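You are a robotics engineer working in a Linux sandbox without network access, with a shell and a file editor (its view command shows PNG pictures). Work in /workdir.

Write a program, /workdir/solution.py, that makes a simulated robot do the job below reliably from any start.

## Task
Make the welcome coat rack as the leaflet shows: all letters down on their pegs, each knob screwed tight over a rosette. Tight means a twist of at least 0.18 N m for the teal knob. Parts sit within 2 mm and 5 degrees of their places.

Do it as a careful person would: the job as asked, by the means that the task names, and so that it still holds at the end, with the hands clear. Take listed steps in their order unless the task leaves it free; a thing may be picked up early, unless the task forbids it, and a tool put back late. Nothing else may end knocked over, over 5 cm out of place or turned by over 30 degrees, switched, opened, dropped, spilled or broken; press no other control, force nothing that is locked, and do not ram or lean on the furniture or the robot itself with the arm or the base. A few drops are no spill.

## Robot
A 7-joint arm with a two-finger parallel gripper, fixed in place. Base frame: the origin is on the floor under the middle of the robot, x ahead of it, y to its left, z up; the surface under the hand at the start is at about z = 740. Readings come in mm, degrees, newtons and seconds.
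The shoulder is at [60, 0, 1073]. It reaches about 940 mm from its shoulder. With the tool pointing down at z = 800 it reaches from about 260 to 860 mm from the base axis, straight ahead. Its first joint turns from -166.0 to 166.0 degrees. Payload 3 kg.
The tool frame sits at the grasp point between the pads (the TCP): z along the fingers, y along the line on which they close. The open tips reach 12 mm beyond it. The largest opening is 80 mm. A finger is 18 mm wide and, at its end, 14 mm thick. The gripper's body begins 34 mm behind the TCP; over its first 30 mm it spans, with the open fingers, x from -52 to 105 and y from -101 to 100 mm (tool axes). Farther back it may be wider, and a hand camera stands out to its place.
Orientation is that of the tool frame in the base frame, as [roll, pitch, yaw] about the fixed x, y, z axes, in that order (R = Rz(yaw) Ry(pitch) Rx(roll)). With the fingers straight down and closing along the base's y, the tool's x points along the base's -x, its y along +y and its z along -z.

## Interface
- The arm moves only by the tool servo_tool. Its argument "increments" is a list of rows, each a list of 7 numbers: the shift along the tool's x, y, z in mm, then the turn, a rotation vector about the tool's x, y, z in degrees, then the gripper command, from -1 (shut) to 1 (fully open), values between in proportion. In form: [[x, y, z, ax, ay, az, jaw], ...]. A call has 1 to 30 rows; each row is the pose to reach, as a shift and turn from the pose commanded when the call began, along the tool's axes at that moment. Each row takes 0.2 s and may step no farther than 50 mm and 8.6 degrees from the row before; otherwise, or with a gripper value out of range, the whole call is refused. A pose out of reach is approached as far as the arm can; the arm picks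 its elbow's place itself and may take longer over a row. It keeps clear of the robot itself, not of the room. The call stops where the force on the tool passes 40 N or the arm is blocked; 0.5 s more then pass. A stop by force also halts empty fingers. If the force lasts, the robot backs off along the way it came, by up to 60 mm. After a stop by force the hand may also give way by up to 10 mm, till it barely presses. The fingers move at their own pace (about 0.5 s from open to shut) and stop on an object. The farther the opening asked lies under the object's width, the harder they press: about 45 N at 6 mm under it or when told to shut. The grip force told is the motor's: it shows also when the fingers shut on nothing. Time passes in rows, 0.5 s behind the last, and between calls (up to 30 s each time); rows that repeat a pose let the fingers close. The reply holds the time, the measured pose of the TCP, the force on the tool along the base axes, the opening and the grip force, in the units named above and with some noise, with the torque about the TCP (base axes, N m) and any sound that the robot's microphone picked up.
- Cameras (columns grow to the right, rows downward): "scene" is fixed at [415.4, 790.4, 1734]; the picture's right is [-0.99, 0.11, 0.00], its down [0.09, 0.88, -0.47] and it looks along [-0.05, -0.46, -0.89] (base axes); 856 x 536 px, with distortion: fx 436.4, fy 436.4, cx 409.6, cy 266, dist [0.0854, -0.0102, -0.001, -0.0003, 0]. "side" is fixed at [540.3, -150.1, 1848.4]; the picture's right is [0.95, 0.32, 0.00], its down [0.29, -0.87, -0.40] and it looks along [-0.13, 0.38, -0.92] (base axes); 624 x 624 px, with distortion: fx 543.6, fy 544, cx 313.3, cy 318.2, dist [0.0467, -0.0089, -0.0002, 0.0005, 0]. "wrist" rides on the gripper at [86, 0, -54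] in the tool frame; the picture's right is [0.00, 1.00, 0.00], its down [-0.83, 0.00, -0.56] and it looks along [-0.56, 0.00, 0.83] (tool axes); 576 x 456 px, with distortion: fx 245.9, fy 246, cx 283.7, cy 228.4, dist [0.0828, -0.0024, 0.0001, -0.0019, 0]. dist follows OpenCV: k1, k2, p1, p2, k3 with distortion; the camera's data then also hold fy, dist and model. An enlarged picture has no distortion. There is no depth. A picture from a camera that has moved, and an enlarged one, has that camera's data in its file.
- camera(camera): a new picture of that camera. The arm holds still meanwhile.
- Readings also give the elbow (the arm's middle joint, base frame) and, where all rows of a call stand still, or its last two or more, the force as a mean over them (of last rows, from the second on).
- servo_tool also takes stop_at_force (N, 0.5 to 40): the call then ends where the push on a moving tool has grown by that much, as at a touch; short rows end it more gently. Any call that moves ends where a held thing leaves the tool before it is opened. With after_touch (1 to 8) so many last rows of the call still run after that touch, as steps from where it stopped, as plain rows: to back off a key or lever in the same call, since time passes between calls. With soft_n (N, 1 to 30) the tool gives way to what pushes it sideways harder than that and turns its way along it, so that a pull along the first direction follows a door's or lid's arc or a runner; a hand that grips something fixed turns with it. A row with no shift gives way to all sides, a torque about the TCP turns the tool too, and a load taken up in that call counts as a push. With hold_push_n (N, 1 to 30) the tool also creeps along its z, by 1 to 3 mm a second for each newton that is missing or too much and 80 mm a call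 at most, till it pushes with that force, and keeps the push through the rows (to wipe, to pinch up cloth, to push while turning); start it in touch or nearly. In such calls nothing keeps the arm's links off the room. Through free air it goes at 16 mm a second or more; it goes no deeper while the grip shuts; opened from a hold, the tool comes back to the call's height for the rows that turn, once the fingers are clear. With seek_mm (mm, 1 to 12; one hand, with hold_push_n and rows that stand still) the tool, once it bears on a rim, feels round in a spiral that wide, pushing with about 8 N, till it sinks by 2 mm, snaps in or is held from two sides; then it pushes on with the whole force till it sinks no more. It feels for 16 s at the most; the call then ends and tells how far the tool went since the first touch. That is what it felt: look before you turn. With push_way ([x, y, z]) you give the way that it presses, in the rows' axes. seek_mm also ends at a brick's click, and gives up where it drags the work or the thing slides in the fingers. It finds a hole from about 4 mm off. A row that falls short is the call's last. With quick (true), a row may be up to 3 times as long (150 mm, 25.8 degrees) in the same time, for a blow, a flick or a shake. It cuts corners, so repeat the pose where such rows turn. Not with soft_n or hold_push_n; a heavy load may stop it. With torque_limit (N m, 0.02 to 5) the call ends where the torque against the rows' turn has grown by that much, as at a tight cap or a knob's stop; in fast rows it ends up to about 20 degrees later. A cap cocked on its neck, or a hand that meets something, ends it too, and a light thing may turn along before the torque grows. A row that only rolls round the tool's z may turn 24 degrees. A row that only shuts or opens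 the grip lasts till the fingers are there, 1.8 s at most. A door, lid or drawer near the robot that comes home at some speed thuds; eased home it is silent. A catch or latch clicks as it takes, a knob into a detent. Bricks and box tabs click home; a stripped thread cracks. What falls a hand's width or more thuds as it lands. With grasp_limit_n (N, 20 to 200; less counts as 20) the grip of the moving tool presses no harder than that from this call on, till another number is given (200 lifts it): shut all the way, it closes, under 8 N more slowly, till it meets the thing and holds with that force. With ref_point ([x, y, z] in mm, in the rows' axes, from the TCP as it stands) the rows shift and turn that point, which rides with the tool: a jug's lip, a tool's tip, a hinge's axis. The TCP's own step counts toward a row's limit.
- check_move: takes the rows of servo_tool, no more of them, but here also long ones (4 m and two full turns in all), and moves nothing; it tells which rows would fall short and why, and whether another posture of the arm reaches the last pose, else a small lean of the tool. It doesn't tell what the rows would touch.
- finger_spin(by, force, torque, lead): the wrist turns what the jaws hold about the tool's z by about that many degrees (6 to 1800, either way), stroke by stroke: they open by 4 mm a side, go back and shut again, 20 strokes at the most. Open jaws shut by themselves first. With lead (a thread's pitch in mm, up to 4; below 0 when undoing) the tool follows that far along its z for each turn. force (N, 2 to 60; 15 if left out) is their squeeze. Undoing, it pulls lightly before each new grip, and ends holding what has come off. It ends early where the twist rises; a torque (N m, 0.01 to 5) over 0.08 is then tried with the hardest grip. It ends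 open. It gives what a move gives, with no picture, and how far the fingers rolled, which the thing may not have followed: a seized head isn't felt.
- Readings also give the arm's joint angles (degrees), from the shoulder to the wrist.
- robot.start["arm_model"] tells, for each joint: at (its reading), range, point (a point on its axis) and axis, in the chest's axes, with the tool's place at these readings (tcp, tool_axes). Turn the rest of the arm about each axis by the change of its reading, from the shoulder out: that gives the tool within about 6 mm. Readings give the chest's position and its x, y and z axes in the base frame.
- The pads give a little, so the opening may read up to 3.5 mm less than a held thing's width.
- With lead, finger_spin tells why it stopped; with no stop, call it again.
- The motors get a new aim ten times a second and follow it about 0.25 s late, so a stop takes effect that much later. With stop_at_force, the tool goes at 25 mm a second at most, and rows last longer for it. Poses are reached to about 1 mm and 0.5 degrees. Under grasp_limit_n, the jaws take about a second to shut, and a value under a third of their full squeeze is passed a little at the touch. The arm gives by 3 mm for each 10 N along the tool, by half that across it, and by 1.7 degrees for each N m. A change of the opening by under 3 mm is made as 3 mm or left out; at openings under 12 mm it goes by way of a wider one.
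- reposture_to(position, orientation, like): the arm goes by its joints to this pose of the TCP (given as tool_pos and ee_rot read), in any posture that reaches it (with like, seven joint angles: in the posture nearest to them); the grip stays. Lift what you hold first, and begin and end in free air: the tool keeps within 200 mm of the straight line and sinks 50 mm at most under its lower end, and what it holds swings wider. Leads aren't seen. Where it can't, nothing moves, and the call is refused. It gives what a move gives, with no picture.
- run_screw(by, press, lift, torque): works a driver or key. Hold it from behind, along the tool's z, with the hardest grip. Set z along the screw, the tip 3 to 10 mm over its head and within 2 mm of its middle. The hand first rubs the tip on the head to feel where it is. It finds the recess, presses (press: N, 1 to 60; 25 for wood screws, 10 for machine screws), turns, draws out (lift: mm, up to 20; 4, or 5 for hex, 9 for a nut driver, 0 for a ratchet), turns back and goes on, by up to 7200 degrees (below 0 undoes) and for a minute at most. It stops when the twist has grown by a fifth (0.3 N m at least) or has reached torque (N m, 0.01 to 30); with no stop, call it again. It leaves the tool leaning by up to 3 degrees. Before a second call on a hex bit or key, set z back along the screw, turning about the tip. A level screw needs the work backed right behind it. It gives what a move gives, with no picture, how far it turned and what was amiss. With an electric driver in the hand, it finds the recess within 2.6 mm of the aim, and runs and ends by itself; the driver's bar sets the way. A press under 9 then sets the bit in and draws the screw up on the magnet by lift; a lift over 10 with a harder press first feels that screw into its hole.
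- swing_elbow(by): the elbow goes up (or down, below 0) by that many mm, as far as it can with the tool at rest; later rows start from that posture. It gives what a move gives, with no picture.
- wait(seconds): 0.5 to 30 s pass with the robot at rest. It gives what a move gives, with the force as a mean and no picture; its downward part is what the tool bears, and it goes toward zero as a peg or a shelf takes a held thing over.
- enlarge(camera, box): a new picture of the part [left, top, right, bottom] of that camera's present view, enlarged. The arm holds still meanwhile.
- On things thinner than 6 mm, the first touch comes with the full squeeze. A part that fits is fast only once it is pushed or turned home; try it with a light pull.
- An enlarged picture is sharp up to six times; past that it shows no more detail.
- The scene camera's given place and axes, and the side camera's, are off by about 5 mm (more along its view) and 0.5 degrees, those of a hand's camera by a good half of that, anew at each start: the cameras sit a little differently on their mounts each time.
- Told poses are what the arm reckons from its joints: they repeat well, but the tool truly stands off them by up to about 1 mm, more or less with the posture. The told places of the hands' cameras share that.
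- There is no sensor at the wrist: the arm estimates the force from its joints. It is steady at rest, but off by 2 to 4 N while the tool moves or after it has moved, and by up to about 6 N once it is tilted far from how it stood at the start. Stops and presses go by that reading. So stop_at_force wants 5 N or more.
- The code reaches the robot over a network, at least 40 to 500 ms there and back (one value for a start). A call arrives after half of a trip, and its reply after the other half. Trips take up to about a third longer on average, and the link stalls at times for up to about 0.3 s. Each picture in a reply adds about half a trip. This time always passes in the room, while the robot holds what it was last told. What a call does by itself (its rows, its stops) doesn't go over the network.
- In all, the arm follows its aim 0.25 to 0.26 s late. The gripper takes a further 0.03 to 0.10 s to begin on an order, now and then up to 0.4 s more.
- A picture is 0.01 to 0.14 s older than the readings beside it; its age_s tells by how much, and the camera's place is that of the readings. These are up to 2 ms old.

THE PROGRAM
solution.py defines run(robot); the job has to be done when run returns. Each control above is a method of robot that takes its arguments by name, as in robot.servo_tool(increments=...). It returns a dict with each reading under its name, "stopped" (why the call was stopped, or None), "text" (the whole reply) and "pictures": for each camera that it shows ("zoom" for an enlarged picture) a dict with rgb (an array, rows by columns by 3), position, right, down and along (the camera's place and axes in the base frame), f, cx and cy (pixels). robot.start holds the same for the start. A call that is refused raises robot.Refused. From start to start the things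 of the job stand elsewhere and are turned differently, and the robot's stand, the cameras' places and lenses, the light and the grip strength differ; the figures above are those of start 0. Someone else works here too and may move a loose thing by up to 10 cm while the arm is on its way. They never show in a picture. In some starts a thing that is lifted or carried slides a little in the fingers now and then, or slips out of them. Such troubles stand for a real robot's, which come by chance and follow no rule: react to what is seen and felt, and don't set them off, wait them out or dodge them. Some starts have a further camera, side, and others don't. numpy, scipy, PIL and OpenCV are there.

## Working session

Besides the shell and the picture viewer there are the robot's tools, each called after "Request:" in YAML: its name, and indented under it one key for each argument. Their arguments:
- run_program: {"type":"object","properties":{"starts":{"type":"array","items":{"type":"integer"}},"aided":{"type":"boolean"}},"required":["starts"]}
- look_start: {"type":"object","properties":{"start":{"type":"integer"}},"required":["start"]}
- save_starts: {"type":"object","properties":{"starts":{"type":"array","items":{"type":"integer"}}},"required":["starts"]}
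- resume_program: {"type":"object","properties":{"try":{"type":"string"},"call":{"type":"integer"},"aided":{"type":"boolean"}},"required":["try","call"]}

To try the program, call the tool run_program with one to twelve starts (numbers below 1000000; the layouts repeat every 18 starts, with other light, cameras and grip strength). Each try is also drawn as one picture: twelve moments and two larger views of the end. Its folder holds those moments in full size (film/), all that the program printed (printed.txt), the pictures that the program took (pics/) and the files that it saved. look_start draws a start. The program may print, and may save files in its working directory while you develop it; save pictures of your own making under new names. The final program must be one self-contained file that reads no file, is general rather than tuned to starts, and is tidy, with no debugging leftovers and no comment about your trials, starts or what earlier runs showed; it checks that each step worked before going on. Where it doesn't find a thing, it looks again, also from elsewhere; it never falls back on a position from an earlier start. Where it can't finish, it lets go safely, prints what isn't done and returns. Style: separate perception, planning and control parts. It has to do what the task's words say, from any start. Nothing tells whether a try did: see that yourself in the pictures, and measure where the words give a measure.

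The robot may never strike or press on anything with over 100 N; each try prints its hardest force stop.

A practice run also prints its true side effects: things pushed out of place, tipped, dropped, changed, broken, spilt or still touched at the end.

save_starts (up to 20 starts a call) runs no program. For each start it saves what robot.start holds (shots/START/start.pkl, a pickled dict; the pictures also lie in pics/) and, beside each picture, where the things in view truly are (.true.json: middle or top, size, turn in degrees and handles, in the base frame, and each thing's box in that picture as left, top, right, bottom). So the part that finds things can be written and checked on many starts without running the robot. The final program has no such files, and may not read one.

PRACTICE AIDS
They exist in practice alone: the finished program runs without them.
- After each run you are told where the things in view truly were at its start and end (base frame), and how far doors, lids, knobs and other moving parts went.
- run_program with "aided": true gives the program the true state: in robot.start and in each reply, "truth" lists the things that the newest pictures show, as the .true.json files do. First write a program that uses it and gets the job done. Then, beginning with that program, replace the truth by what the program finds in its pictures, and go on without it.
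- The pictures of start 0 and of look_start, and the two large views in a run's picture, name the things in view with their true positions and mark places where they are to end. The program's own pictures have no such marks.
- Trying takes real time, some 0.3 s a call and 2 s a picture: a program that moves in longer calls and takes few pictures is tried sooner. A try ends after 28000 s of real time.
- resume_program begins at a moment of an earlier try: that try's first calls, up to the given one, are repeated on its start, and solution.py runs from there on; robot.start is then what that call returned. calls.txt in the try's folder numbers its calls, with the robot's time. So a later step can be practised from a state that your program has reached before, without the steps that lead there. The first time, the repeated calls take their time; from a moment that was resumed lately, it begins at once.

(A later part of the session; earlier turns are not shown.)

```bash
cd /workdir; cat src/c_perception.py
```

```text
# ======================================================================================
# Perception: from pictures to poses
# ======================================================================================

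TABLE_HEIGHT = 740.0
WOOD_TONE = np.array([4.79, 4.56, 4.23])


def told_pose(picture):
    axes = np.column_stack([picture["right"], picture["down"], picture["along"]])
    return make_pose(picture["position"], Rotation.from_matrix(axes).as_matrix())


class View:
    """A picture with its camera's geometry, and the solids known to stand in its way."""

    def __init__(self, picture, pose=None, screens=()):
        self.pose = told_pose(picture) if pose is None else pose
        self.focal = np.array([picture["f"], picture.get("fy", picture["f"])])
        self.centre = np.array([picture["cx"], picture["cy"]])
        self.lens = picture.get("dist", np.zeros(5))
        self.size = np.array(picture["rgb"].shape[1::-1])
        self.screens = list(screens)
        self.light = picture["rgb"].astype(np.float32) + 8
        tone = np.log(self.light[::2, ::2])
        wood = tone[(np.abs(np.diff(tone - WOOD_TONE)) < 0.14).all(axis=2)]
        self.wood = np.median(wood, axis=0) if len(wood) > 800 else WOOD_TONE

    @property
    def eye(self):
        return self.pose[:3, 3]

    def project(self, points):
        local = (points - self.eye) @ self.pose[:3, :3]
        x, y = np.clip(local[:, :2] / np.maximum(local[:, 2:], 1e-3), -2.5, 2.5).T
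        k1, k2, p1, p2, k3 = self.lens
        r2 = x * x + y * y
        gain = 1 + r2 * (k1 + r2 * (k2 + r2 * k3))
        bent = np.c_[x * gain + 2 * p1 * x * y + p2 * (r2 + 2 * x * x),
                     y * gain + 2 * p2 * x * y + p1 * (r2 + 2 * y * y)]
        return bent * self.focal + self.centre

    def shows(self, points, screens=()):
        """For each point, whether it is in the picture and behind nothing that is known."""
        pixels = self.project(points)
        seen = ((pixels > 4) & (pixels < self.size - 5)).all(axis=1)
        for screen in [*self.screens, *screens]:
            seen[seen] = ~screen.hides(points[seen], self.eye)
        return seen

    def colours(self, pixels):
        return np.stack([map_coordinates(self.light[..., channel], [pixels[..., 1], pixels[..., 0]],
                                         order=1, mode="nearest") for channel in range(3)], axis=-1)

    def tones(self, points):
        """The logarithm of each point's colour, relative to that of the table's wood."""
        return np.log(self.colours(self.project(points))) - self.wood

    def contrast(self, pixels, normals, offsets):
        """How sharply the colour changes along each normal, at each of the evenly spaced offsets."""
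        colours = self.colours(pixels[:, None] + offsets[None, :, None] * normals[:, None])
        pitch = offsets[1] - offsets[0]
        slope = gaussian_filter1d(colours, 0.7 / pitch, axis=1, order=1, mode="nearest") / pitch
        slope /= colours.mean(axis=1, keepdims=True)
        grey = slope.mean(axis=2, keepdims=True)
        return np.linalg.norm(0.3 * grey + 1.5 * (slope - grey), axis=2)


# ---- fitting a shape's edges to a picture

EDGE_CONTRAST = 0.02
LEAST_SUPPORT = 0.55
SURE_SUPPORT = 0.62
SEARCH_STEPS = np.random.default_rng(0).normal(size=(3000, 6)) * np.linspace(0, 3, 3000).clip(0, 1)[:, None]


@dataclass
class Fit:
    pose: np.ndarray
    support: float = 0.0
    edge_count: int = 0
    information: np.ndarray = None


def expected_edges(view, shape, pose, pivot, screens):
    """The shape's visible edges: pixels, normals, expected scatter, and how steps of the pivot
    frame move each along its normal."""
    points, along, slack = shape.edges(apply(invert(pose), view.eye))
    points, along = apply(pose, points), along @ pose[:3, :3].T
    seen = view.shows(points, screens)
    points, along, slack = points[seen], along[seen], slack[seen]
    pixels = view.project(points)
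    normals = unit(view.project(points + 0.1 * along) - pixels)[:, ::-1] * [1, -1]
    local = apply(invert(pivot), points)
    motion = np.column_stack([((view.project(apply(nudged(pivot, 0.01 * step), local)) - pixels)
                               * normals).sum(axis=1) * 100 for step in np.eye(6)])
    scatter = np.hypot(0.5, slack * np.linalg.norm(motion[:, :3], axis=1))
    return pixels, normals, scatter, motion


def shift_merits(view, pixels, normals, shifts):
    """For each row of shifts along the normals, how much contrast the shifted edges lie on."""
    reach = min(math.ceil(np.abs(shifts).max()) + 2, 80)
    contrast = view.contrast(pixels, normals, np.arange(-reach, reach + 0.1, 0.5))
    merit = gaussian_filter1d(contrast / (contrast + 2 * EDGE_CONTRAST), 1 + 0.2 * shifts.std(), axis=1)
    index = np.clip(np.round(2 * (shifts + reach)).astype(int), 0, 4 * reach)
    return merit[np.arange(len(pixels)), index].sum(axis=1)


def nearest_edges(view, pixels, normals, reach):
    """For each expected edge, the offset of the real one beside it; NaN where there is none."""
    offsets = np.arange(-reach.max() - 2, reach.max() + 2, 0.25)
    contrast = view.contrast(pixels, normals, offsets)
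    before, here, after = contrast[:, :-2], contrast[:, 1:-1], contrast[:, 2:]
    nearness = np.maximum(1 - (offsets[1:-1] / reach[:, None]) ** 2, 0)
    merit = np.sqrt(here) * nearness * ((here >= before) & (here > after) & (here > EDGE_CONTRAST))
    best = np.arange(len(pixels)), merit.argmax(axis=1)
    bend = np.minimum((before - 2 * here + after)[best], -1e-9)
    found = offsets[1:-1][best[1]] + 0.125 * (before - after)[best] / bend
    return np.where(merit[best] > 0, found, np.nan)


def fit_shape(views, shape, guess, spread, pivot=None, screens=(), search=True):
    """The pose near the guess at which the shape's edges lie on those of the pictures.

    spread gives the doubt about the guess, as a step of the pivot frame (the shape's own if none)."""
    pivot = guess if pivot is None else pivot
    hold, spread = invert(pivot) @ guess, np.maximum(spread, 1e-3)
    moved = pivot
    for stage in [1.0, 0.4] * search + [None] * 3:
        sets = [(view, *expected_edges(view, shape, moved @ hold, moved, screens)) for view in views]
        sets = [edges for edges in sets if len(edges[1]) >= 20]
        if not sets:
            return Fit(guess)
        if stage:
            steps = SEARCH_STEPS * stage * spread
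            merits = sum(shift_merits(view, pixels, normals, steps @ motion.T)
                         for view, pixels, normals, _, motion in sets)
            moved = nudged(moved, steps[merits.argmax()])
            continue
        offsets, scatter, motion = (np.concatenate(column) for column in zip(*(
            (nearest_edges(view, pixels, normals, 1.5 + 2.5 * scatter), scatter, motion)
            for view, pixels, normals, scatter, motion in sets)))
        found = np.isfinite(offsets)
        rows, targets = (motion / scatter[:, None])[found], (offsets / scatter)[found]
        drift, step = step_between(pivot, moved), np.zeros(6)
        for _ in range(6):
            weighted = rows / (1 + (targets - rows @ step) ** 2)[:, None]
            information = weighted.T @ rows
            step = np.linalg.solve(information + np.diag(spread ** -2),
                                   weighted.T @ targets - drift / spread ** 2)
        moved = nudged(moved, step)
    support = (np.abs(targets - rows @ step) < 1).sum() / len(offsets)
    return Fit(moved @ hold, support, len(offsets), information)


def mount_correction(views, fits):
    """How the hand camera truly sits against its told place, and where the plank truly lies, from
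    fits of the plank in several uncorrected views."""
    level = fits[0].pose
    level = level_pose(*level[:2, 3], TABLE_HEIGHT + PLANK_THICKNESS, heading(level[:3, 0]))
    doubt = np.array([3, 3, 3, 0.4, 0.4, 0.4, 50, 50, 1.0, 0.05, 0.05, 10])
    roots = [np.linalg.cholesky(np.linalg.inv(np.linalg.inv(fit.information) + np.diag(
        [0.02, 0.02, 0.02, 0.001, 0.001, 0.001]))).T for fit in fits]

    def misfit(values):
        plank = nudged(level, values[6:])
        return np.concatenate([values / doubt] + [
            root @ step_between(fit.pose, view.pose @ invert(nudged(view.pose, values[:6])) @ plank)
            for view, fit, root in zip(views, fits, roots)])

    values = least_squares(misfit, np.zeros(12), loss="soft_l1", f_scale=2.0).x
    return values[:6], nudged(level, values[6:])


# ---- finding things in a map of the table

class Overhead:
    """Views blended into a map of a level patch, as if seen from straight above."""

    def __init__(self, views, frame, size, grain, screens=()):
        self.frame, self.grain = frame, grain
        self.half = np.ceil(np.divide(size, 2 * grain)).astype(int)
        xs, ys = np.meshgrid(*(np.arange(-n, n + 1) * grain for n in self.half))
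        self.points = apply(frame, at_height(np.c_[xs.ravel(), ys.ravel()], 0))
        total, weight = np.zeros((xs.size, 3)), np.zeros(xs.size)
        for view in views:
            seen = view.shows(self.points, screens)
            sight = view.eye - self.points[seen]
            worth = (sight[:, 2] / (sight ** 2).sum(axis=1) * 300) ** 6
            total[seen] += view.tones(self.points[seen]) * worth[:, None]
            weight[seen] += worth
        self.seen = (weight > 0).reshape(xs.shape)
        tone = total / np.maximum(weight, 1e-30)[:, None]
        self.tones = np.float32(tone.reshape(*xs.shape, 3))
        self.red, self.blue = self.tones[..., 0], self.tones[..., 2]

    def stencil(self, draw, size, yaw):
        """The values of draw at the points of a square patch that is turned by yaw."""
        count = math.ceil(size / 2 / self.grain)
        xs, ys = np.meshgrid(*[np.arange(-count, count + 1) * self.grain] * 2)
        return np.float32(draw(np.stack([xs, ys], axis=-1) @ turn([0, 0, yaw])[:2, :2]))

    def matches(self, layer, draw, size, yaws, least, apart, normalised=False):
        """The (score, pose) of places where the layer looks like draw, best first. draw gives +1
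        on the thing, -1 around it and 0 elsewhere."""
        best, best_yaw = np.full(layer.shape, -np.inf), np.zeros(layer.shape)
        for yaw in yaws:
            stencil = self.stencil(draw, size, yaw)
            inside, around = np.float32(stencil > 0), np.float32(stencil < 0)
            score = self.mean(layer, inside) - self.mean(layer, around)
            if normalised:
                both, share = inside + around, inside.sum() / (inside + around).sum()
                variance = self.mean(layer ** 2, both) - self.mean(layer, both) ** 2
                score *= np.sqrt(share * (1 - share) / (variance + 0.01))
            best_yaw[score > best] = yaw
            best = np.maximum(best, score)
        found = []
        while best.max() > least and len(found) < 12:
            row, column = np.unravel_index(best.argmax(), best.shape)
            place = (np.array([column, row]) - self.half) * self.grain
            found.append((best.max(), self.frame @ level_pose(*place, 0, best_yaw[row, column])))
            cv2.circle(best, (int(column), int(row)), int(apart / self.grain), -np.inf, -1)
        return found

    @staticmethod
    def mean(layer, mask):
        return cv2.filter2D(layer, -1, mask / mask.sum(), borderType=cv2.BORDER_CONSTANT)


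def framed_box(points, half, border):
    beyond = (np.abs(points) - half).max(axis=-1)
    return 2.0 * (beyond < 0) - (beyond < border)


def find_plank(views, around, size, shoulder):
    """The plank's rough pose in a square about a point, turned with its pegs away from the robot."""
    top = Overhead(views, level_pose(*around[:2], TABLE_HEIGHT + PLANK_THICKNESS), (size, size), 4.0)
    blueness = np.clip(top.blue - top.red - 0.45, -0.4, 0.4) * top.seen
    found = top.matches(blueness, lambda p: framed_box(p, PLANK_HALF, 30), 580, range(0, 180, 2), 0.3, size)
    if not found:
        return None
    pose = found[0][1]
    return pose if pose[:3, 1] @ (pose[:3, 3] - shoulder) > 0 else pose @ level_pose(0, 0, 0, 180)


@dataclass
class Table:
    """The table top: a frame at its middle, turned about like the plank, and half its sides."""
    frame: np.ndarray
    half: np.ndarray

    def margin(self, points):
        """How far inside the edges each point lies."""
        return (self.half - np.abs(apply(invert(self.frame), points)[..., :2])).min(axis=-1)


def find_table(views, plank):
    frame = shifted(plank @ level_pose(0, 100, 0), -PLANK_THICKNESS * UP)
    top = Overhead(views, frame, (1500, 1100), 3.0)
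    wood = top.seen & (np.abs(top.red - top.blue) < 0.22) & (top.red > -0.9)
    wood = cv2.morphologyEx(np.uint8(wood), cv2.MORPH_OPEN, np.ones((7, 7)))
    wood[PLANK.solid.at(plank).grown(40).distance(top.points).reshape(wood.shape) < 0] = 1
    labels = cv2.connectedComponents(wood)[1]
    cells = np.argwhere(labels == labels[top.half[1] - round(100 / top.grain), top.half[0]])
    points = (cells[:, ::-1] - top.half) * top.grain
    boxes = {yaw: np.percentile(points @ turn([0, 0, yaw])[:2, :2], [0.3, 99.7], axis=0)
             for yaw in np.arange(-25, 25.1, 0.5)}
    yaw = min(boxes, key=lambda yaw: np.prod(np.diff(boxes[yaw], axis=0)))
    low, high = boxes[yaw]
    return Table(frame @ level_pose(0, 0, 0, yaw) @ level_pose(*(low + high) / 2, 0), (high - low) / 2 + 3)


def find_leaflet(views, plank):
    """The pose of the middle of the leaflet's lower edge, which stands behind the plank."""
    frame = shifted(plank @ level_pose(0, 190, 0), -PLANK_THICKNESS * UP)
    top = Overhead(views, frame, (900, 420), 3.0, [PLANK.solid.at(plank)])
    paper = np.clip(top.blue, 0, 0.7) * top.seen

    def lower_margin(points):
        points = points - [0, 9]
        return framed_box(points, (LEAFLET_HALF_WIDTH, 9), 24) * (points[..., 1] < 9)

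    found = top.matches(paper, lower_margin, 490, range(-30, 31), 0.3, 900)
    return found[0][1] if found else None


def letter_stencil(kind):
    slab = SHAPES[kind].pieces[0]
    return lambda points: 2.0 * slab.covers(points) - (SHAPES[kind].solid.distance(
        np.dstack([points, np.ones(points.shape[:2])])) < 7)


def disc_stencil(radius):
    return lambda points: (2.0 * (np.linalg.norm(points, axis=-1) < radius)
                           - (np.linalg.norm(points, axis=-1) < radius + 8))


def likeness(kind, tones):
    """How much each tone looks like a part of this kind, from 0 to 1."""
    red, green, blue = np.moveaxis(tones, -1, 0)
    warmth, yellowness = red - green, green - blue
    gold = np.minimum(yellowness, warmth + 0.35) / 0.3
    teal = np.minimum(0.57 * yellowness - 0.82 * warmth, -warmth) / 0.15
    pale = np.minimum((0.35 - np.abs(blue - red - 0.5)) / 0.15, (blue + 0.5) / 0.5)
    return np.clip({"rosette": gold, "knob": teal}.get(kind, pale), 0, 1)


def likely_places(views, table, screens):
    """The (score, kind, rough pose) of all that looks like a part lying on the table."""
    def overhead(height):
        top = Overhead(views, shifted(table.frame, height * UP), 2 * table.half + 60, 2.0, screens)
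        return top, top.seen & (table.margin(top.points) > -5).reshape(top.seen.shape)

    top, valid = overhead(LETTER_THICKNESS)
    pale = np.clip(top.blue, 0, 1.2) * valid
    found = {kind: top.matches(pale, letter_stencil(kind), 106, range(0, 360, 6), 0.6, 40, True)
             for kind in LETTER_OUTLINES}
    top, valid = overhead(8.0)
    found["rosette"] = top.matches(likeness("rosette", top.tones) * valid, disc_stencil(24), 66, [0], 0.4, 40)
    top, valid = overhead(27.0)
    found["knob"] = top.matches(likeness("knob", top.tones) * valid, disc_stencil(18), 54, [0], 0.4, 34)
    return [(score, kind, shifted(pose, (table.frame[2, 3] - pose[2, 3]) * UP))
            for kind, places in found.items() for score, pose in places]


def clearest_views(views, point, screens):
    """The views that show a point, those with the nearest and steepest look at it first."""
    def worth(view):
        sight = view.eye - point
        return sight[2] / (sight @ sight)

    around = point + at_height(arc(30, 30, count=6), 10)
    return sorted((view for view in views if view.shows(around, screens).sum() >= 4), key=worth, reverse=True)


YAW_GUESSES = {"O": range(0, 180, 15), "rosette": (0, 10, 20)}
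LEAST_MERIT = {"rosette": 1.0, "knob": 1.0}


def fit_lying(view, kind, guess, doubt, screens):
    """The fit of a part that stands level at the guess's height, about doubt mm from the guess."""
    spread = np.array([doubt, doubt, 0.1, 0.05, 0.05, 0.0 if kind == "knob" else 4.0])
    return max((fit_shape([view], SHAPES[kind], guess @ level_pose(0, 0, 0, yaw), spread, screens=screens)
                for yaw in YAW_GUESSES.get(kind, (0,))), key=lambda fit: fit.support)


ROLLING_KINDS = ("C", "O", "W")


def fit_held(view, part, tool):
    """The fit of a part in the fingers, given its pose in the tool frame. It may have slid there, and a
    letter that the pads do not square may also have rolled between them."""
    shape = SHAPES[part.kind]
    for slip in (1, 3):
        fit = fit_shape([view], shape, tool @ part.pose, slip * np.array([2, 0.5, 2, 0.5, 4, 0.5]), tool)
        if fit.support > LEAST_SUPPORT:
            break
    if part.kind not in ROLLING_KINDS:
        return fit
    spread = np.array([1, 0.5, 1, 0.5, 2, 2])
    fit = max((fit_shape([view], shape, fit.pose @ level_pose(0, 0, 0, yaw), spread, search=False)
               for yaw in range(-12, 13, 3)), key=lambda fit: fit.support)
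    return fit_shape([view], shape, fit.pose, spread, search=False)


def find_parts(views, table, screens, wanted):
    """The parts on the table, as many of each kind as the list of wanted kinds has."""
    guesses = []
    for score, kind, pose in likely_places(views, table, screens):
        for view in clearest_views(views, pose[:3, 3], screens)[:2]:
            fit = fit_lying(view, kind, pose, 3.0, screens)
            if score + fit.support > LEAST_MERIT.get(kind, 1.3):
                guesses.append((score + fit.support, Part(kind, fit.pose)))
    distinct, parts = [], []
    for _, part in sorted(guesses, key=lambda guess: -guess[0]):
        if all(level_distance(part.pose, other.pose) > 35 for other in distinct):
            distinct.append(part)
            if sum(other.kind == part.kind for other in parts) < wanted.count(part.kind):
                parts.append(part)
    return parts


# ---- finding a part that lies anyhow, as after a fall

def stray_places(views, table, kind, known):
    """The points of the table near which a kind's colour shows, beside the known solids; best first."""
    top = Overhead(views, table.frame, 2 * table.half + 60, 3.0, [solid.grown(4) for solid in known])
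    valid = top.seen & (table.margin(top.points) > 0).reshape(top.seen.shape)
    found = top.matches(likeness(kind, top.tones) * valid, disc_stencil(24), 66, [0], 0.25, 70)
    return [pose[:3, 3] for _, pose in found]


def attitudes(kind):
    """Rotations that cover the ways in which a part can come to lie."""
    rotations = []
    for tilt in range(0, 181 if kind in ONE_SIDED_KINDS else 91, 30):
        count = max(round(12 * math.sin(math.radians(tilt))), 1)
        rotations += [turn([*axis, 0]) for axis in arc(tilt, tilt, count=count)]
    yaws = (0,) if kind in ROUND_KINDS else range(0, 360, 15)
    return [rotation @ turn([0, 0, yaw]) for rotation in rotations for yaw in yaws]


def colour_cells(views, kind, points, screens):
    """For each point in space, how much it looks like a kind of part in every view that shows it."""
    value, witnesses = np.ones(len(points)), np.zeros(len(points))
    for view in views:
        seen = value > 0.3
        seen[seen] = view.shows(points[seen], screens)
        value[seen] = np.minimum(value[seen], likeness(kind, view.tones(points[seen])))
        witnesses += seen
    return value * (value > 0.3) * (witnesses > 1)


def placements(views, kind, point, screens):
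    """For each attitude, the pose near a point in which the part's bulk lies most on its colour;
    best first."""
    grain, border = 2.5, 36
    places = np.moveaxis(np.mgrid[-90:90:grain, -90:90:grain, 1:70:grain], 0, -1) + [*point[:2], TABLE_HEIGHT]
    cells = colour_cells(views, kind, places.reshape(-1, 3), screens).reshape(places.shape[:3])
    anchors = np.random.default_rng(0).permutation(np.argwhere(cells > 0.5))[:6000]
    padded = np.pad(cells, border)
    strides, found = np.array(padded.strides) // padded.itemsize, []
    for rotation in attitudes(kind) if len(anchors) else []:
        bulk = SHAPES[kind].bulk @ rotation.T
        offsets = np.round((bulk - bulk[0]) / grain).astype(int)
        scores = padded.ravel()[((anchors + border) @ strides)[:, None] + offsets @ strides].mean(axis=1)
        found.append((scores.max(), make_pose(places[tuple(anchors[scores.argmax()])] - bulk[0], rotation)))
    return [pose for score, pose in sorted(found, key=lambda entry: -entry[0]) if score > 0.3]


def fit_stray(views, kind, point, screens):
    """The fit of a part that lies in any attitude near a point, from close views of several sides."""
    shape, fits = SHAPES[kind], [Fit(pose) for pose in placements(views, kind, point, screens)]
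    for count, shift, angle in ((48, 2.5, 9.0), (12, 1.5, 5.0), (4, 0.7, 2.5)):
        spread = np.repeat([shift, angle], 3)
        fits = [fit_shape(views, shape, fit.pose, spread, fit.pose @ shape.middle, screens) for fit in fits[:count]]
        fits.sort(key=lambda fit: (0.4 - fit.support) * max(fit.edge_count, 100))
    return fits[0] if fits else Fit(np.eye(4))
```

```bash
cd /workdir; cat src/d_planning.py
```

```text
# ======================================================================================
# Planning: which part, which grip, which way
# ======================================================================================

# ---- the arm's reach
#
# A stance is a pose of the hand as [x, y, z, roll, tilt x, tilt y]. Roll and tilt are reckoned from the
# direction in which the arm points, so that a line between stances neither winds up nor flips the wrist.

SHOULDER = np.array([60.0, 0.0, 1073.0])
FINGERS_DOWN = turn([180, 0, 0])
MIDDLE_ROLL = 225.0
ROLL_RANGE = 165.0
FOREARM = turn([0, 33, 0])[:, 0]
UPPER_ARM_LENGTH, FOREARM_LENGTH = 326.6, 392.8
WRIST_REACH = 715.0
NEAREST_REACH = 250.0


def hand_pose(position, yaw, pitch=0.0):
    return make_pose(position, turn([0, 0, yaw]) @ FINGERS_DOWN @ turn([0, pitch, 0]))


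def to_stance(pose, near_roll=MIDDLE_ROLL):
    level = turn([0, 0, -heading(pose[:3, 3] - SHOULDER)]) @ pose[:3, :3] @ FINGERS_DOWN.T
    roll = (yaw_of(level) - near_roll + 180) % 360 - 180 + near_roll
    return np.r_[pose[:3, 3], roll, turn_vector(level @ turn([0, 0, -roll]))[:2]]


def to_pose(stance):
    outward = turn([0, 0, heading(stance[:3] - SHOULDER)])
    return make_pose(stance[:3], outward @ turn([*stance[4:], 0]) @ turn([0, 0, stance[3]]) @ FINGERS_DOWN)


def stance_from(start, pose):
    """The stance of a pose; close to the start's roll it keeps to the start's winding."""
    stance = to_stance(pose, start[3])
    return stance if abs(stance[3] - start[3]) < 25 else to_stance(pose)


def row_count(start, end, pace):
    """How many rows a line between stances takes, at pace mm a row and a matching rate of turn."""
    change, outward = end - start, unit(np.linspace(start[:2], end[:2], 9) - SHOULDER[:2])
    swing = 8 * math.degrees(np.linalg.norm(np.diff(outward, axis=0), axis=1).max())
    turning = math.hypot(abs(change[3]) + swing, *change[4:])
    return max(math.ceil(np.linalg.norm(change[:3]) / pace), math.ceil(turning / 7.0), 1)


def glide(start, end, pace):
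    return [to_pose(stance) for stance in np.linspace(start, end, row_count(start, end, pace) + 1)[1:]]


def wrist_frame(pose):
    """The tool frame turned about its z, so that its x points the way the forearm does."""
    down = pose[:3, 2]
    forearm = turn([0, 0, heading(pose[:3, 3] - 207 * down - SHOULDER)]) @ FOREARM
    out = unit(forearm - (forearm @ down) * down)
    return make_pose(pose[:3, 3], np.column_stack([out, np.cross(down, out), down]))


def arm_posture(pose):
    """How far the wrist lies from the shoulder, and by how many degrees the tool dips under the line of
    the forearm. With little or no such bend, the wrist is apt to flip."""
    wrist = apply(wrist_frame(pose), [-88, 0, -207]) - SHOULDER
    stretch = np.linalg.norm(wrist)
    kink = (FOREARM_LENGTH ** 2 + stretch ** 2 - UPPER_ARM_LENGTH ** 2) / (2 * FOREARM_LENGTH * stretch)
    forearm_dip = angle_between(wrist, UP) - 78 + math.degrees(math.acos(min(kink, 1.0)))
    return stretch, math.degrees(math.atan2(-pose[2, 2], pose[:2, 2] @ unit(wrist[:2]))) - forearm_dip


def spare_reach(pose):
    """By how many mm the pose lies inside the arm's reach. Close by, the wrist's bend limits the tilt."""
    stretch, bend = arm_posture(pose)
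    return min(WRIST_REACH - stretch, np.linalg.norm(pose[:2, 3] - SHOULDER[:2]) - NEAREST_REACH, 4 * (bend + 25))


def spare_roll(pose):
    """By how many degrees the last joint stays inside its range."""
    roll, twist = to_stance(pose)[3], -heading(pose[:3, 0] @ wrist_frame(pose)[:3, :3])
    return ROLL_RANGE - abs(roll + (twist - roll + 180) % 360 - 180 - MIDDLE_ROLL)


# ---- grips

LOOK_HEIGHT = 42.0

# Where on a part the pads close (x, y), along which heading, and on what width; the best first.
PINCHES = {
    "W": [(-21.75, 0, 90, 56), (21.75, 0, 90, 56), (0, 22, 0, 71.6)],
    "E": [(-4, 0, 90, 56), (-11, 0, 90, 56), (9, 0, 90, 56), (-3.5, 0, 0, 34.2),
          (-0.55, -20, 0, 40.1), (-0.55, 20, 0, 40.1)],
    "L": [(-11, 0, 90, 56), (-0.3, -21, 0, 37), (-12.2, 14, 0, 13.2)],
    "C": [(0, 0, across, 55.5) for across in (90, 80, 100, 70, 110, 60, 120, 50, 130)],
    "O": [(0, 0, across, 55.2) for across in sorted(range(0, 180, 10), key=lambda a: abs(a - 90))],
    "M": [(-22, 0, 90, 56), (22, 0, 90, 56), (0, 0, 0, 60.1), (0, -18, 0, 60.1), (0, 18, 0, 60.1)],
    "rosette": [(0, 0, across, 47.1) for across in range(15, 180, 30)],
    "knob": [(0, 0, across, 36.1) for across in range(0, 180, 10)],
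}
PITCHES = (0, 12, -12, 22, -22, 30, 36, 42, 47)
STEEP_PITCHES = (-30, -36, 51)

# A knob on its side rests at the first of these tilts; let go at the second, it falls onto its side.
KNOB_SIDE_TILT, KNOB_TOPPLING_TILT = 72, 102


@dataclass(eq=False)
class Grip:
    """The tool's pose in a part's frame, the width between the pads there, and how wide they open.
    resting is how the part meets the table when it is put down with this grip."""
    pose: np.ndarray
    width: float
    opening: float
    cost: float
    resting: np.ndarray = field(default_factory=lambda: np.eye(4))
    hooks: bool = False

    def fits(self, gap):
        """Whether shut fingers that read this gap hold the part as meant."""
        return -4.5 < gap - self.width < 2.5


def on_table(kind, rotation):
    return make_pose(-(SHAPES[kind].corners @ rotation[2]).min() * UP, rotation)


def make_grips(kind, pitches, tilt=0, tight=False):
    """The grips at these pitches, which put the part down at that tilt. Those for tight places are
    shallower and open less."""
    shape, grips = SHAPES[kind], []
    for (rank, (x, y, across, width)), side, pitch in itertools.product(
            enumerate(PINCHES[kind]), (-90, 90), pitches):
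        lean = math.radians(abs(pitch))
        height = 2.3 + 0.28 * shape.height * tight + (FINGERTIP - 5) * abs(math.cos(lean)) + 9 * math.sin(lean)
        height = 22.5 + 3 * tight if kind == "knob" else height if abs(pitch) < 90 else shape.height - height
        pose = hand_pose([x, y, height], across + side, pitch) @ make_pose([0, 0, -5])
        resting = on_table(kind, turn(-math.copysign(tilt, pitch) * pose[:3, 1]))
        cost = abs(abs(pitch) - tilt) / 8 + 3 * tight + (0 if kind in ROUND_KINDS else 0.4 * rank)
        if tilt:
            cost += apply(resting, shape.bulk)[:, 2].mean() / 4
        grips.append(Grip(pose, width, min(width + (7 if tight else 12), 80.0), cost, resting))
    return grips


def make_end_grips():
    """The grips on the top and the foot of a knob that lies on its side."""
    height, grips = SHAPES["knob"].height - 0.5, []
    for around, roll in itertools.product(range(0, 360, 15), (-90, 90)):
        pose = nudged(hand_pose(height / 2 * UP, around, 90), [0, 0, -10, 0, 0, roll])
        resting = on_table("knob", FINGERS_DOWN @ pose[:3, :3].T)
        grips.append(Grip(pose, height, height + 8, 10.0, resting))
    return grips


def catching_spots(kind, pull):
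    """Where a fingertip's corner can drag a flat part along pull: in a hole or behind an inner wall,
    with so much of the part ahead of it that it does not tip."""
    slab, solid = SHAPES[kind].pieces[0], SHAPES[kind].solid
    beside = (slab.points + 4.5 * slab.out)[::3]
    inner = beside[(solid.distance(at_height(beside, 1)) < 0) & ~slab.covers(beside)]
    spots = np.vstack([LETTER_HOLES.get(kind, (0, 0)), inner])
    return spots[slab.covers(spots + 6.5 * pull) & (solid.distance(at_height(spots + 14 * pull, 1)) < 0)]


def make_hooks(kind, pull):
    """The grips that set the lowest corner of one open fingertip in a catching spot."""
    top, grips = SHAPES[kind].height, []
    for yaw, pitch, lean in itertools.product((-20, -10, 0, 10, 20), (27, 35, 43), (-15, -8, 8, 15)):
        pose = nudged(hand_pose([0, 0, top - 1], heading(-pull) + yaw, pitch), [0, 0, 0, lean, 0, 0])
        pose = pose @ make_pose([9, -math.copysign(54, lean), -FINGERTIP])
        for x, y in catching_spots(kind, pull):
            off_centre = abs(x * pull[1] - y * pull[0])
            cost = 12 + pitch / 16 + abs(yaw) / 20 + off_centre / 10
            grips.append(Grip(shifted(pose, [x, y, 0]), 80.0, 80.0, cost, hooks=True))
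    return grips


UPRIGHT_GRIPS = {kind: make_grips(kind, (0,)) for kind in PINCHES}
PITCHED_GRIPS = {kind: make_grips(kind, PITCHES) for kind in PINCHES}
RIGHTING_GRIPS = {kind: [grip for tight in (False, True)
                         for grip in make_grips(kind, PITCHES + STEEP_PITCHES, 0, tight)] for kind in PINCHES}
SIDE_GRIPS = {kind: make_grips(kind, (90, -90, -127, -128), 90) for kind in PINCHES}
SIDE_GRIPS["knob"] = make_grips("knob", (60, -60, 75, -75, 90, -90, 110), KNOB_SIDE_TILT)
TOPPLING_GRIPS = dict.fromkeys(PINCHES, [])
TOPPLING_GRIPS["knob"] = make_grips("knob", (-130, -134, 148, 152), KNOB_TOPPLING_TILT) + make_end_grips()
UNDERSIDE_GRIPS = {kind: make_grips(kind, (180, 160, -160), 180) for kind in PINCHES}


@functools.lru_cache(maxsize=None)
def hand_cluster(opening):
    return Cluster(hand_solids(opening) + HAND_FITTINGS)


def clearance(obstacles, hand, pose):
    return min(obstacles.clearance(hand, pose), obstacles.clearance(WRIST, wrist_frame(pose)))


def backed_off(pose, distance):
    """The tool pose raised in such a way that the pads stay in their planes."""
    closing = pose[:3, 1]
    return shifted(pose, distance * unit(UP - closing[2] * closing))


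def awkwardness(obstacles, pose, opening, spare=0.0):
    """The cost of taking hold or letting go at a tool pose: infinite if the hand can't, with spare
    mm of room left over."""
    hand, reach = hand_cluster(opening), spare_reach(pose) - 4 * spare
    if reach < 0 or (roll := spare_roll(pose) - 2 * spare) < 0:
        return math.inf
    if apply(pose, hand.corners)[:, 2].min() < TABLE_HEIGHT + min(spare, 0):
        return math.inf
    room = min(clearance(obstacles, hand, backed_off(pose, rise)) for rise in (0, LOOK_HEIGHT)) - spare
    if room < 0:
        return math.inf
    bend = arm_posture(pose)[1]
    return max(0, 8 - room) / 3 + max(0, 20 - reach) / 6 + max(0, 40 - roll) / 20 + max(0, 15 - bend) / 4


# ---- the work place

@dataclass
class Bench:
    """All that is known of the work place."""
    plank: np.ndarray = None
    steps: list = field(default_factory=leaflet_steps)
    table: Table = None
    leaflet: np.ndarray = None
    loose: list = field(default_factory=list)

    @property
    def seats(self):
        return [seat for step in self.steps for seat in step]

    @property
    def hub(self):
        """A point before the plank, where the hand has room to turn."""
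        return apply(self.plank, [0, -80, 0])

    def seat_pose(self, seat):
        return self.plank @ make_pose(seat.place)

    def seated_solids(self, beside=None):
        """The parts on the plank; given a seat, only those on other pins."""
        return [SHAPES[seat.kind].solid.at(self.seat_pose(seat)) for seat in self.seats
                if seat.filled and not (beside and seat.place[:2] == beside.place[:2])]

    def loose_solids(self, but=None):
        return [part.solid for part in self.loose if part is not but]

    def fixtures(self):
        """All but the loose parts that can block a view."""
        return [LEAFLET.at(self.leaflet).grown(8), PLANK.solid.at(self.plank), *self.seated_solids()]

    def strays(self):
        """The loose parts that do not stand level on the table."""
        return [part for part in self.loose if part.tilt > 5 or part.pose[2, 3] > TABLE_HEIGHT + 5]

    def crowded_parts(self):
        """The loose parts that lie so close to something that they may be leaning on it."""
        return [part for part in self.loose
                if self.obstacles(but=part).clearance(Cluster([part.solid]), np.eye(4)) < 8]

    def exposure(self, pose):
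        """By how many mm a pose is too near the table's edges or the end of the arm's reach for a part
        that might roll."""
        return max(0, 110 - self.table.margin(pose[:3, 3])) + max(0, np.linalg.norm(pose[:3, 3] - SHOULDER) - 810)

    def obstacles(self, but=None):
        """What the hand has to keep off, with the walls at the table's right and far edges."""
        right, far = self.table.half
        walls = [box_corners((right + 14, right + 400), (-far - 100, far), (0, 1000)),
                 box_corners((-right, right), (far + 5, far + 400), (0, 1000))]
        pins = [pin.at(self.plank) for pin in PIN_SOLIDS]
        return Cluster([PLANK.solid.at(self.plank).grown(1), LEAFLET.at(self.leaflet).grown(4), *pins,
                        *self.seated_solids(), *(solid.grown(1.5) for solid in self.loose_solids(but)),
                        *(Solid.around(wall).at(self.table.frame) for wall in walls)])


# ---- choosing a transfer

@dataclass
class Transfer:
    """A part is taken with a grip and brought to a goal: its seat, or a better spot on the table."""
    part: Part
    grip: Grip
    goal: np.ndarray
    cost: float
    seat: Seat = None

    @property
    def pick_pose(self):
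        return self.part.pose @ self.grip.pose


def cheapest(transfers):
    return min((transfer for transfer in transfers if transfer and transfer.cost < math.inf),
               key=lambda transfer: transfer.cost, default=None)


class Planner:
    """Chooses the transfers that lead to filling one seat."""

    def __init__(self, bench, seat):
        self.bench, self.seat = bench, seat
        self.endings = {}
        self.latest_pose, self.tried_poses = None, []

    def plan(self, roll):
        """The next transfer for a hand at this roll: a stray to the seat or the table, else a part to
        the seat, else to a better spot, else a neighbour out of its way. None if there is none."""
        self.endings = self.find_endings()
        parts, strays = [part for part in self.bench.loose if part.kind == self.seat.kind], self.bench.strays()
        transfer = (cheapest(self.direct(part, part.pose, roll) for part in strays if part in parts)
                    or cheapest(self.rescue(part) for part in strays)
                    or cheapest(self.direct(part, part.pose, roll) for part in parts)
                    or cheapest(option for part in parts for option in (self.regrip(part), self.drag(part)))
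                    or cheapest(self.clearing(part, other) for part in parts for other in self.bench.loose
                                if 0 < level_distance(part.pose, other.pose) < 160))
        self.latest_pose = transfer and transfer.pick_pose
        return transfer

    def note_try(self):
        """Counts the latest plan as tried, so that another is preferred if the need comes up again."""
        if self.latest_pose is not None:
            self.tried_poses.append(self.latest_pose)
        self.latest_pose = None

    def find_endings(self):
        """For each upright grip, the (cost, goal, roll) of the ways in which it can seat the part."""
        kind, obstacles = self.seat.kind, self.bench.obstacles()
        endings = collections.defaultdict(list)
        for grip, yaw in itertools.product(UPRIGHT_GRIPS[kind], TWIN_YAWS.get(kind, (0,))):
            goal = self.bench.seat_pose(self.seat) @ level_pose(0, 0, 0, yaw)
            cost = awkwardness(obstacles, shifted(goal @ grip.pose, UP), grip.opening)
            roll = to_stance(goal @ grip.pose)[3]
            if cost < math.inf:
                endings[grip].append((cost + (abs(roll - 180) / 60 if kind in ROUND_KINDS else 0), goal, roll))
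        return endings

    def grip_cost(self, obstacles, pose, grip, spare=0.0):
        """The cost of using a grip at a tool pose; it rises with each earlier try close to that pose."""
        cost = awkwardness(obstacles, pose, grip.opening, spare) + grip.cost
        if cost < math.inf:
            changes = [np.abs(step_between(pose, tried)) for tried in self.tried_poses]
            cost += 2 * sum(change[:3].max() < 15 and change[3:].max() < 12 for change in changes)
        return cost

    def direct(self, part, pose, roll=MIDDLE_ROLL, spare=0.0):
        """The cheapest transfer straight to the seat, if the part lies at this pose."""
        obstacles, options = self.bench.obstacles(but=part), []
        for grip, ways in self.endings.items():
            pick_roll = to_stance(pose @ grip.pose)[3]
            cost = self.grip_cost(obstacles, pose @ grip.pose, grip, spare) + abs(pick_roll - roll) / 120
            options += [Transfer(part, grip, goal, cost + more + abs(end_roll - pick_roll) / 200, self.seat)
                        for more, goal, end_roll in ways]
        return cheapest(options)

    def regrip(self, part):
        return self.relocation(part, PITCHED_GRIPS, lambda goal: self.direct(part, goal, spare=5))

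    def clearing(self, part, other):
        return self.relocation(other, PITCHED_GRIPS, lambda goal: level_distance(goal, part.pose) > 170)

    def rescue(self, part):
        """The transfer that stands a stray upright on the table, else one that brings it a step nearer
        to that: onto its side, or out into the open."""
        def open_to(*choices):
            return lambda goal: level_distance(goal, part.pose) > 30 and any(
                len(self.holds(part, goal, grips, spare=2)) > 1 for grips in choices)

        return (self.relocation(part, RIGHTING_GRIPS)
                or self.relocation(part, SIDE_GRIPS, open_to(RIGHTING_GRIPS))
                or self.relocation(part, TOPPLING_GRIPS, open_to(SIDE_GRIPS))
                or self.relocation(part, UNDERSIDE_GRIPS, open_to(SIDE_GRIPS, TOPPLING_GRIPS)))

    def holds(self, part, pose, grips, spare=0.0):
        """The (cost, grip) of the grips that can take the part if it lies at this pose, cheapest first."""
        obstacles = self.bench.obstacles(but=part)
        holds = [(self.grip_cost(obstacles, pose @ grip.pose, grip, spare), grip) for grip in grips[part.kind]]
        return sorted((hold for hold in holds if hold[0] < math.inf), key=lambda hold: hold[0])

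    def relocation(self, part, grips, suits=None):
        holds = self.holds(part, part.pose, grips)
        return self.put_down(part, holds[:8], suits) if holds else None

    def put_down(self, part, holds, suits=None):
        """The cheapest transfer, with one of the holds, to a free spot on the table that suits."""
        obstacles, best = self.bench.obstacles(but=part), None
        for effort, spot in self.free_spots(part, obstacles):
            if best and effort + holds[0][0] > best.cost:
                break
            effort += self.bench.exposure(spot) / 25
            option = cheapest([best] + [
                Transfer(part, grip, spot @ grip.resting,
                         effort + cost + awkwardness(obstacles, spot @ grip.resting @ grip.pose, grip.opening, 2))
                for cost, grip in holds])
            if option is not best and (suits is None or suits(option.goal)):
                best = option
        return best

    def free_spots(self, part, obstacles):
        """The (effort, pose) of clear places on the table for the part, the easiest first."""
        body = Cluster([SHAPES[part.kind].solid])
        toward = unit((self.bench.hub - part.pose[:3, 3]) * [1, 1, 0])
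        turns = (0, 30, -30, 60, -60, 90, -90, 135, -135, 180)
        bearings = (0, 25, -25, 50, -50, 85, -85, 125, -125, 180)
        ways = itertools.product((0, 35, 60, 90, 125, 170, 220, 280, 350, 430, 520), bearings, turns)
        for effort, distance, bearing, yaw in sorted(
                (d / 50 + abs(b) / 100 + abs(y) / 45, d, b, y) for d, b, y in ways if d or not b):
            place = part.pose[:3, 3] + distance * turn([0, 0, bearing]) @ toward
            goal = level_pose(*place[:2], self.bench.table.frame[2, 3], yaw_of(part.pose) + yaw)
            if self.bench.table.margin(goal[:3, 3]) > 55 and obstacles.clearance(body, goal) > 15:
                yield effort, goal

    def drag(self, part):
        """The cheapest way to draw a flat part nearer with a fingertip."""
        if part.kind == "knob" or part.tilt > 5:
            return None
        obstacles, body = self.bench.obstacles(but=part), Cluster([SHAPES[part.kind].solid])
        outward, options = heading(part.pose[:3, 3] - SHOULDER), []
        for bearing in range(-45, 46, 15):
            pull = -turn([0, 0, outward + bearing])[:, 0]
            stroke = 0
            while stroke < 60 and obstacles.clearance(body, shifted(part.pose, (stroke + 10) * pull)) > 0:
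                stroke += 10
            goal = shifted(part.pose, stroke * pull)
            if stroke < 20 or self.bench.table.margin(goal[:3, 3]) < 45:
                continue
            for grip in make_hooks(part.kind, pull @ part.pose[:3, :2]):
                cost = self.grip_cost(obstacles, part.pose @ grip.pose, grip) + abs(bearing) / 25 - stroke / 15
                if cost < math.inf:
                    options.append(Transfer(part, grip, goal, cost + awkwardness(obstacles, goal @ grip.pose, 80.0)))
        return cheapest(options)


# ---- choosing viewpoints and routes

SLIDE = 10.0


def viewpoints(bench, point, roll):
    """Up to three poses from which the hand camera sees a point from sides that lie far apart,
    in the order that suits a hand at this roll."""
    obstacles, outward, options = bench.obstacles(), heading(point - SHOULDER), []
    for angle in range(90, 361, 15):
        poses = (hand_pose([*point[:2], TABLE_HEIGHT + 125], outward + angle, pitch) @ make_pose([back, 0, 0])
                 for pitch in (0, 15) for back in (0, 30, 60, 90))
        options += itertools.islice((pose for pose in poses if awkwardness(obstacles, pose, 80.0, 6) < math.inf), 1)

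    def baseline(poses):
        eyes = [apply(pose, CAMERA_PLACE) for pose in poses]
        return min((np.linalg.norm(a - b) for a, b in itertools.combinations(eyes, 2)), default=0)

    chosen = max(itertools.combinations(options, min(3, len(options))), key=baseline)
    return chosen if roll < MIDDLE_ROLL else chosen[::-1]


def retreats(bench, place):
    """The place itself, and those to which the hand might draw in from it to turn or to cross over."""
    across, back = bench.leaflet[:2, 0], bench.leaflet[:2, 1]
    aside = math.copysign(0.5, across @ (place - bench.leaflet[:2, 3])) * across - back
    ways = unit(np.array([bench.hub[:2] - place, -back, aside, SHOULDER[:2] - place]))
    return [place] + [place + length * way for way in ways for length in (50, 130, 250)]


def laden_hand(opening, load):
    """The hand with its load, if any, and with room for the load to slide down in the fingers."""
    carried = [load.solid, load.solid.at(make_pose(SLIDE * UP))] if load else []
    return Cluster(hand_solids(opening) + HAND_FITTINGS + carried)


def plan_lift(bench, pose, opening, load):
    """The pose to which a load is lifted: where there is room, in from the table's edges and from the
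    end of the arm's reach."""
    hand, obstacles, top = laden_hand(opening, load), bench.obstacles(), backed_off(pose, LOOK_HEIGHT)

    def is_clear(goal):
        way = glide(to_stance(pose), to_stance(goal), 6)
        return all(clearance(obstacles, hand, stop) > 4 and min(spare_reach(stop), spare_roll(stop)) > 0
                   for stop in way)

    slants = [shifted(top, shift) for shift in at_height(arc(45, 45, count=12), 0)]
    safer = [goal for goal in slants if bench.exposure(goal) < bench.exposure(top) - 10 and is_clear(goal)]
    return min(safer, key=bench.exposure, default=top)


def plan_route(bench, start, goal, opening, load=None):
    """The stances by which the hand gets to a pose: up, across at the lowest clear height, and down.
    Near the leaflet or a wall it draws in to turn. A load, in the tool frame, stays over the table."""
    end, hand, obstacles = stance_from(start, goal), laden_hand(opening, load), bench.obstacles()

    @functools.lru_cache(maxsize=None)
    def risk(a, b):
        total, done, count = 0.0, 0, 3 * row_count(np.array(a), np.array(b), 15) if a != b else 0
        while done < count and total < 500:
            pose = to_pose(a + np.subtract(b, a) * (done + 1) / count)
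            room = min(clearance(obstacles, hand, pose), apply(pose, hand.corners)[:, 2].min() - TABLE_HEIGHT)
            overhang = max(0, 70 - bench.table.margin(pose[:3, 3])) if load else 0
            stride = int(np.clip(room / 7, 1, 6))
            total += stride * (max(0, 10 - room) / 6 + 17 * max(0, -room, -spare_reach(pose)) + overhang / 24)
            done += stride
        return total

    options = []
    for rise, leave, arrive in itertools.product(
            (0, 15, 35, 60, 110), retreats(bench, start[:2]), retreats(bench, end[:2])):
        height = max(start[2], end[2]) + rise
        stops = [start, np.r_[start[:2], height, start[3:]], np.r_[leave, height, start[3:]],
                 np.r_[arrive, height, end[3:]], np.r_[end[:2], height, end[3:]], end]
        options.append((sum(row_count(a, b, 40) for a, b in zip(stops, stops[1:])) + rise / 4, stops))
    best_cost, best = math.inf, None
    for cost, stops in sorted(options, key=lambda option: option[0]):
        for leg in (0, 4, 1, 3, 2):
            if cost < best_cost:
                cost += risk(tuple(stops[leg]), tuple(stops[leg + 1]))
        if cost < best_cost:
            best_cost, best = cost, stops
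    return [b for a, b in zip(best, best[1:]) if np.abs(b - a).max() > 0.01]
```

```bash
cd /workdir; cat src/e_control.py; 
```

```text
# ======================================================================================
# Control: the arm, the fingers and the hand camera
# ======================================================================================

class Setback(Exception):
    """A step did not work."""


class Shortfall(Setback):
    """The arm does not get to a pose from its present posture."""


class Arm:
    """The robot, moved by poses in the base frame. load is the part it holds, in the tool frame."""

    def __init__(self, robot):
        self.robot = robot
        self.opening = 80.0
        self.load = None
        self.note(robot.start)
        self.mount = invert(self.pose) @ told_pose(robot.start["pictures"]["wrist"])

    def note(self, reply):
        """Keeps a reply's readings and returns why its call stopped, if it did."""
        self.pose = make_pose(reply["tool_pos"], Rotation.from_euler("xyz", reply["ee_rot"], True).as_matrix())
        joints = reply["joint angles"]
        self.stance = to_stance(self.pose, 180 - joints[6] - joints[4] * math.cos(math.radians(joints[5])))
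        self.wound_up = abs(joints[2]) > 45 or abs(joints[4]) > 90
        self.gap = reply["finger_gap"]
        return reply["stopped"]

    def order(self, control, **arguments):
        try:
            return self.note(control(**arguments))
        except self.robot.Refused as refusal:
            raise Setback(f"the robot refused a move: {refusal}") from refusal

    def follow(self, poses, **options):
        for first in range(0, len(poses), 30):
            rows = [[*step_between(self.pose, pose).tolist(), self.opening / 40 - 1]
                    for pose in poses[first:first + 30]]
            stopped = self.order(self.robot.servo_tool, increments=rows, **options)
            if stopped:
                return stopped
        return None

    def move_through(self, stances, pace=40.0):
        """Goes through free air from stance to stance, coming to rest at each."""
        for stance in stances:
            goal = to_pose(stance)
            for _ in range(2):
                if stopped := self.follow(glide(self.stance, stance, pace) + [goal]):
                    raise Setback(stopped)
                if self.is_at(goal):
                    break
            else:
                raise Shortfall("the arm fell short of a pose")

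    def move(self, pose, pace=40.0):
        self.move_through([stance_from(self.stance, pose)], pace)

    def swing_to(self, pose):
        """Goes through wide free air by the joints, to the posture that has the elbow straight up."""
        like = [heading(pose[:3, 3] - SHOULDER), 0, 0, 130, 0, 50, 180 - to_stance(pose)[3]]
        angles = Rotation.from_matrix(pose[:3, :3]).as_euler("xyz", True)
        with contextlib.suppress(self.robot.Refused):
            self.note(self.robot.reposture_to(position=pose[:3, 3].tolist(), orientation=angles.tolist(), like=like))
        if not self.is_at(pose):
            self.move(pose)

    def rise(self, height):
        self.move(backed_off(self.pose, height), 12.0)

    def hoist(self, height):
        """Swings the whole arm up about the shoulder, as it can in any posture, till the tool is that high."""
        axis = unit(np.cross(self.pose[:3, 3] - SHOULDER, UP))
        swing, poses = make_pose(SHOULDER, turn(1.5 * axis)) @ make_pose(-SHOULDER), [self.pose]
        while poses[-1][2, 3] < height:
            poses.append(swing @ poses[-1])
        if stopped := self.follow(poses + poses[-1:]):
            raise Setback(stopped)

    def settle(self, pose):
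        """Reaches a pose closely; a small step away and back overcomes the joints' friction."""
        self.move(pose, 8.0)
        for _ in range(3):
            if level_distance(self.pose, pose) < 0.3:
                break
            self.follow([shifted(pose, 2 * UP), pose, pose])

    def feel_toward(self, pose, pace, force):
        """Goes toward a pose till it gets there or feels that force."""
        self.follow(glide(self.stance, stance_from(self.stance, pose), pace) + [pose], stop_at_force=force)

    def seek_hole(self):
        """Feels round for the way in, from where the load bears on its pins, and pushes it home."""
        self.follow([self.pose] * 5, hold_push_n=15, seek_mm=4)

    def is_at(self, pose):
        return np.abs(step_between(self.pose, pose)).max() < 3

    def height_over(self, pose):
        return self.pose[2, 3] - pose[2, 3]

    def set_opening(self, opening):
        self.opening = opening
        self.follow([self.pose] * 3)

    def spin(self, angle, twist):
        """Turns a knob clockwise, stroke by stroke; tells whether it resisted with that twist."""
        self.load = None
        stopped = self.order(self.robot.finger_spin, by=angle, lead=THREAD_PITCH, torque=twist)
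        self.opening = self.gap
        if stopped and "twist" not in stopped:
            raise Setback(stopped)
        return bool(stopped)

    def look(self, camera="wrist"):
        picture = self.robot.camera(camera=camera)["pictures"][camera]
        screens = [solid.grown(1.5).at(self.pose) for solid in hand_solids(self.gap + 4.5)]
        return View(picture, self.pose @ self.mount if camera == "wrist" else None, screens)
```

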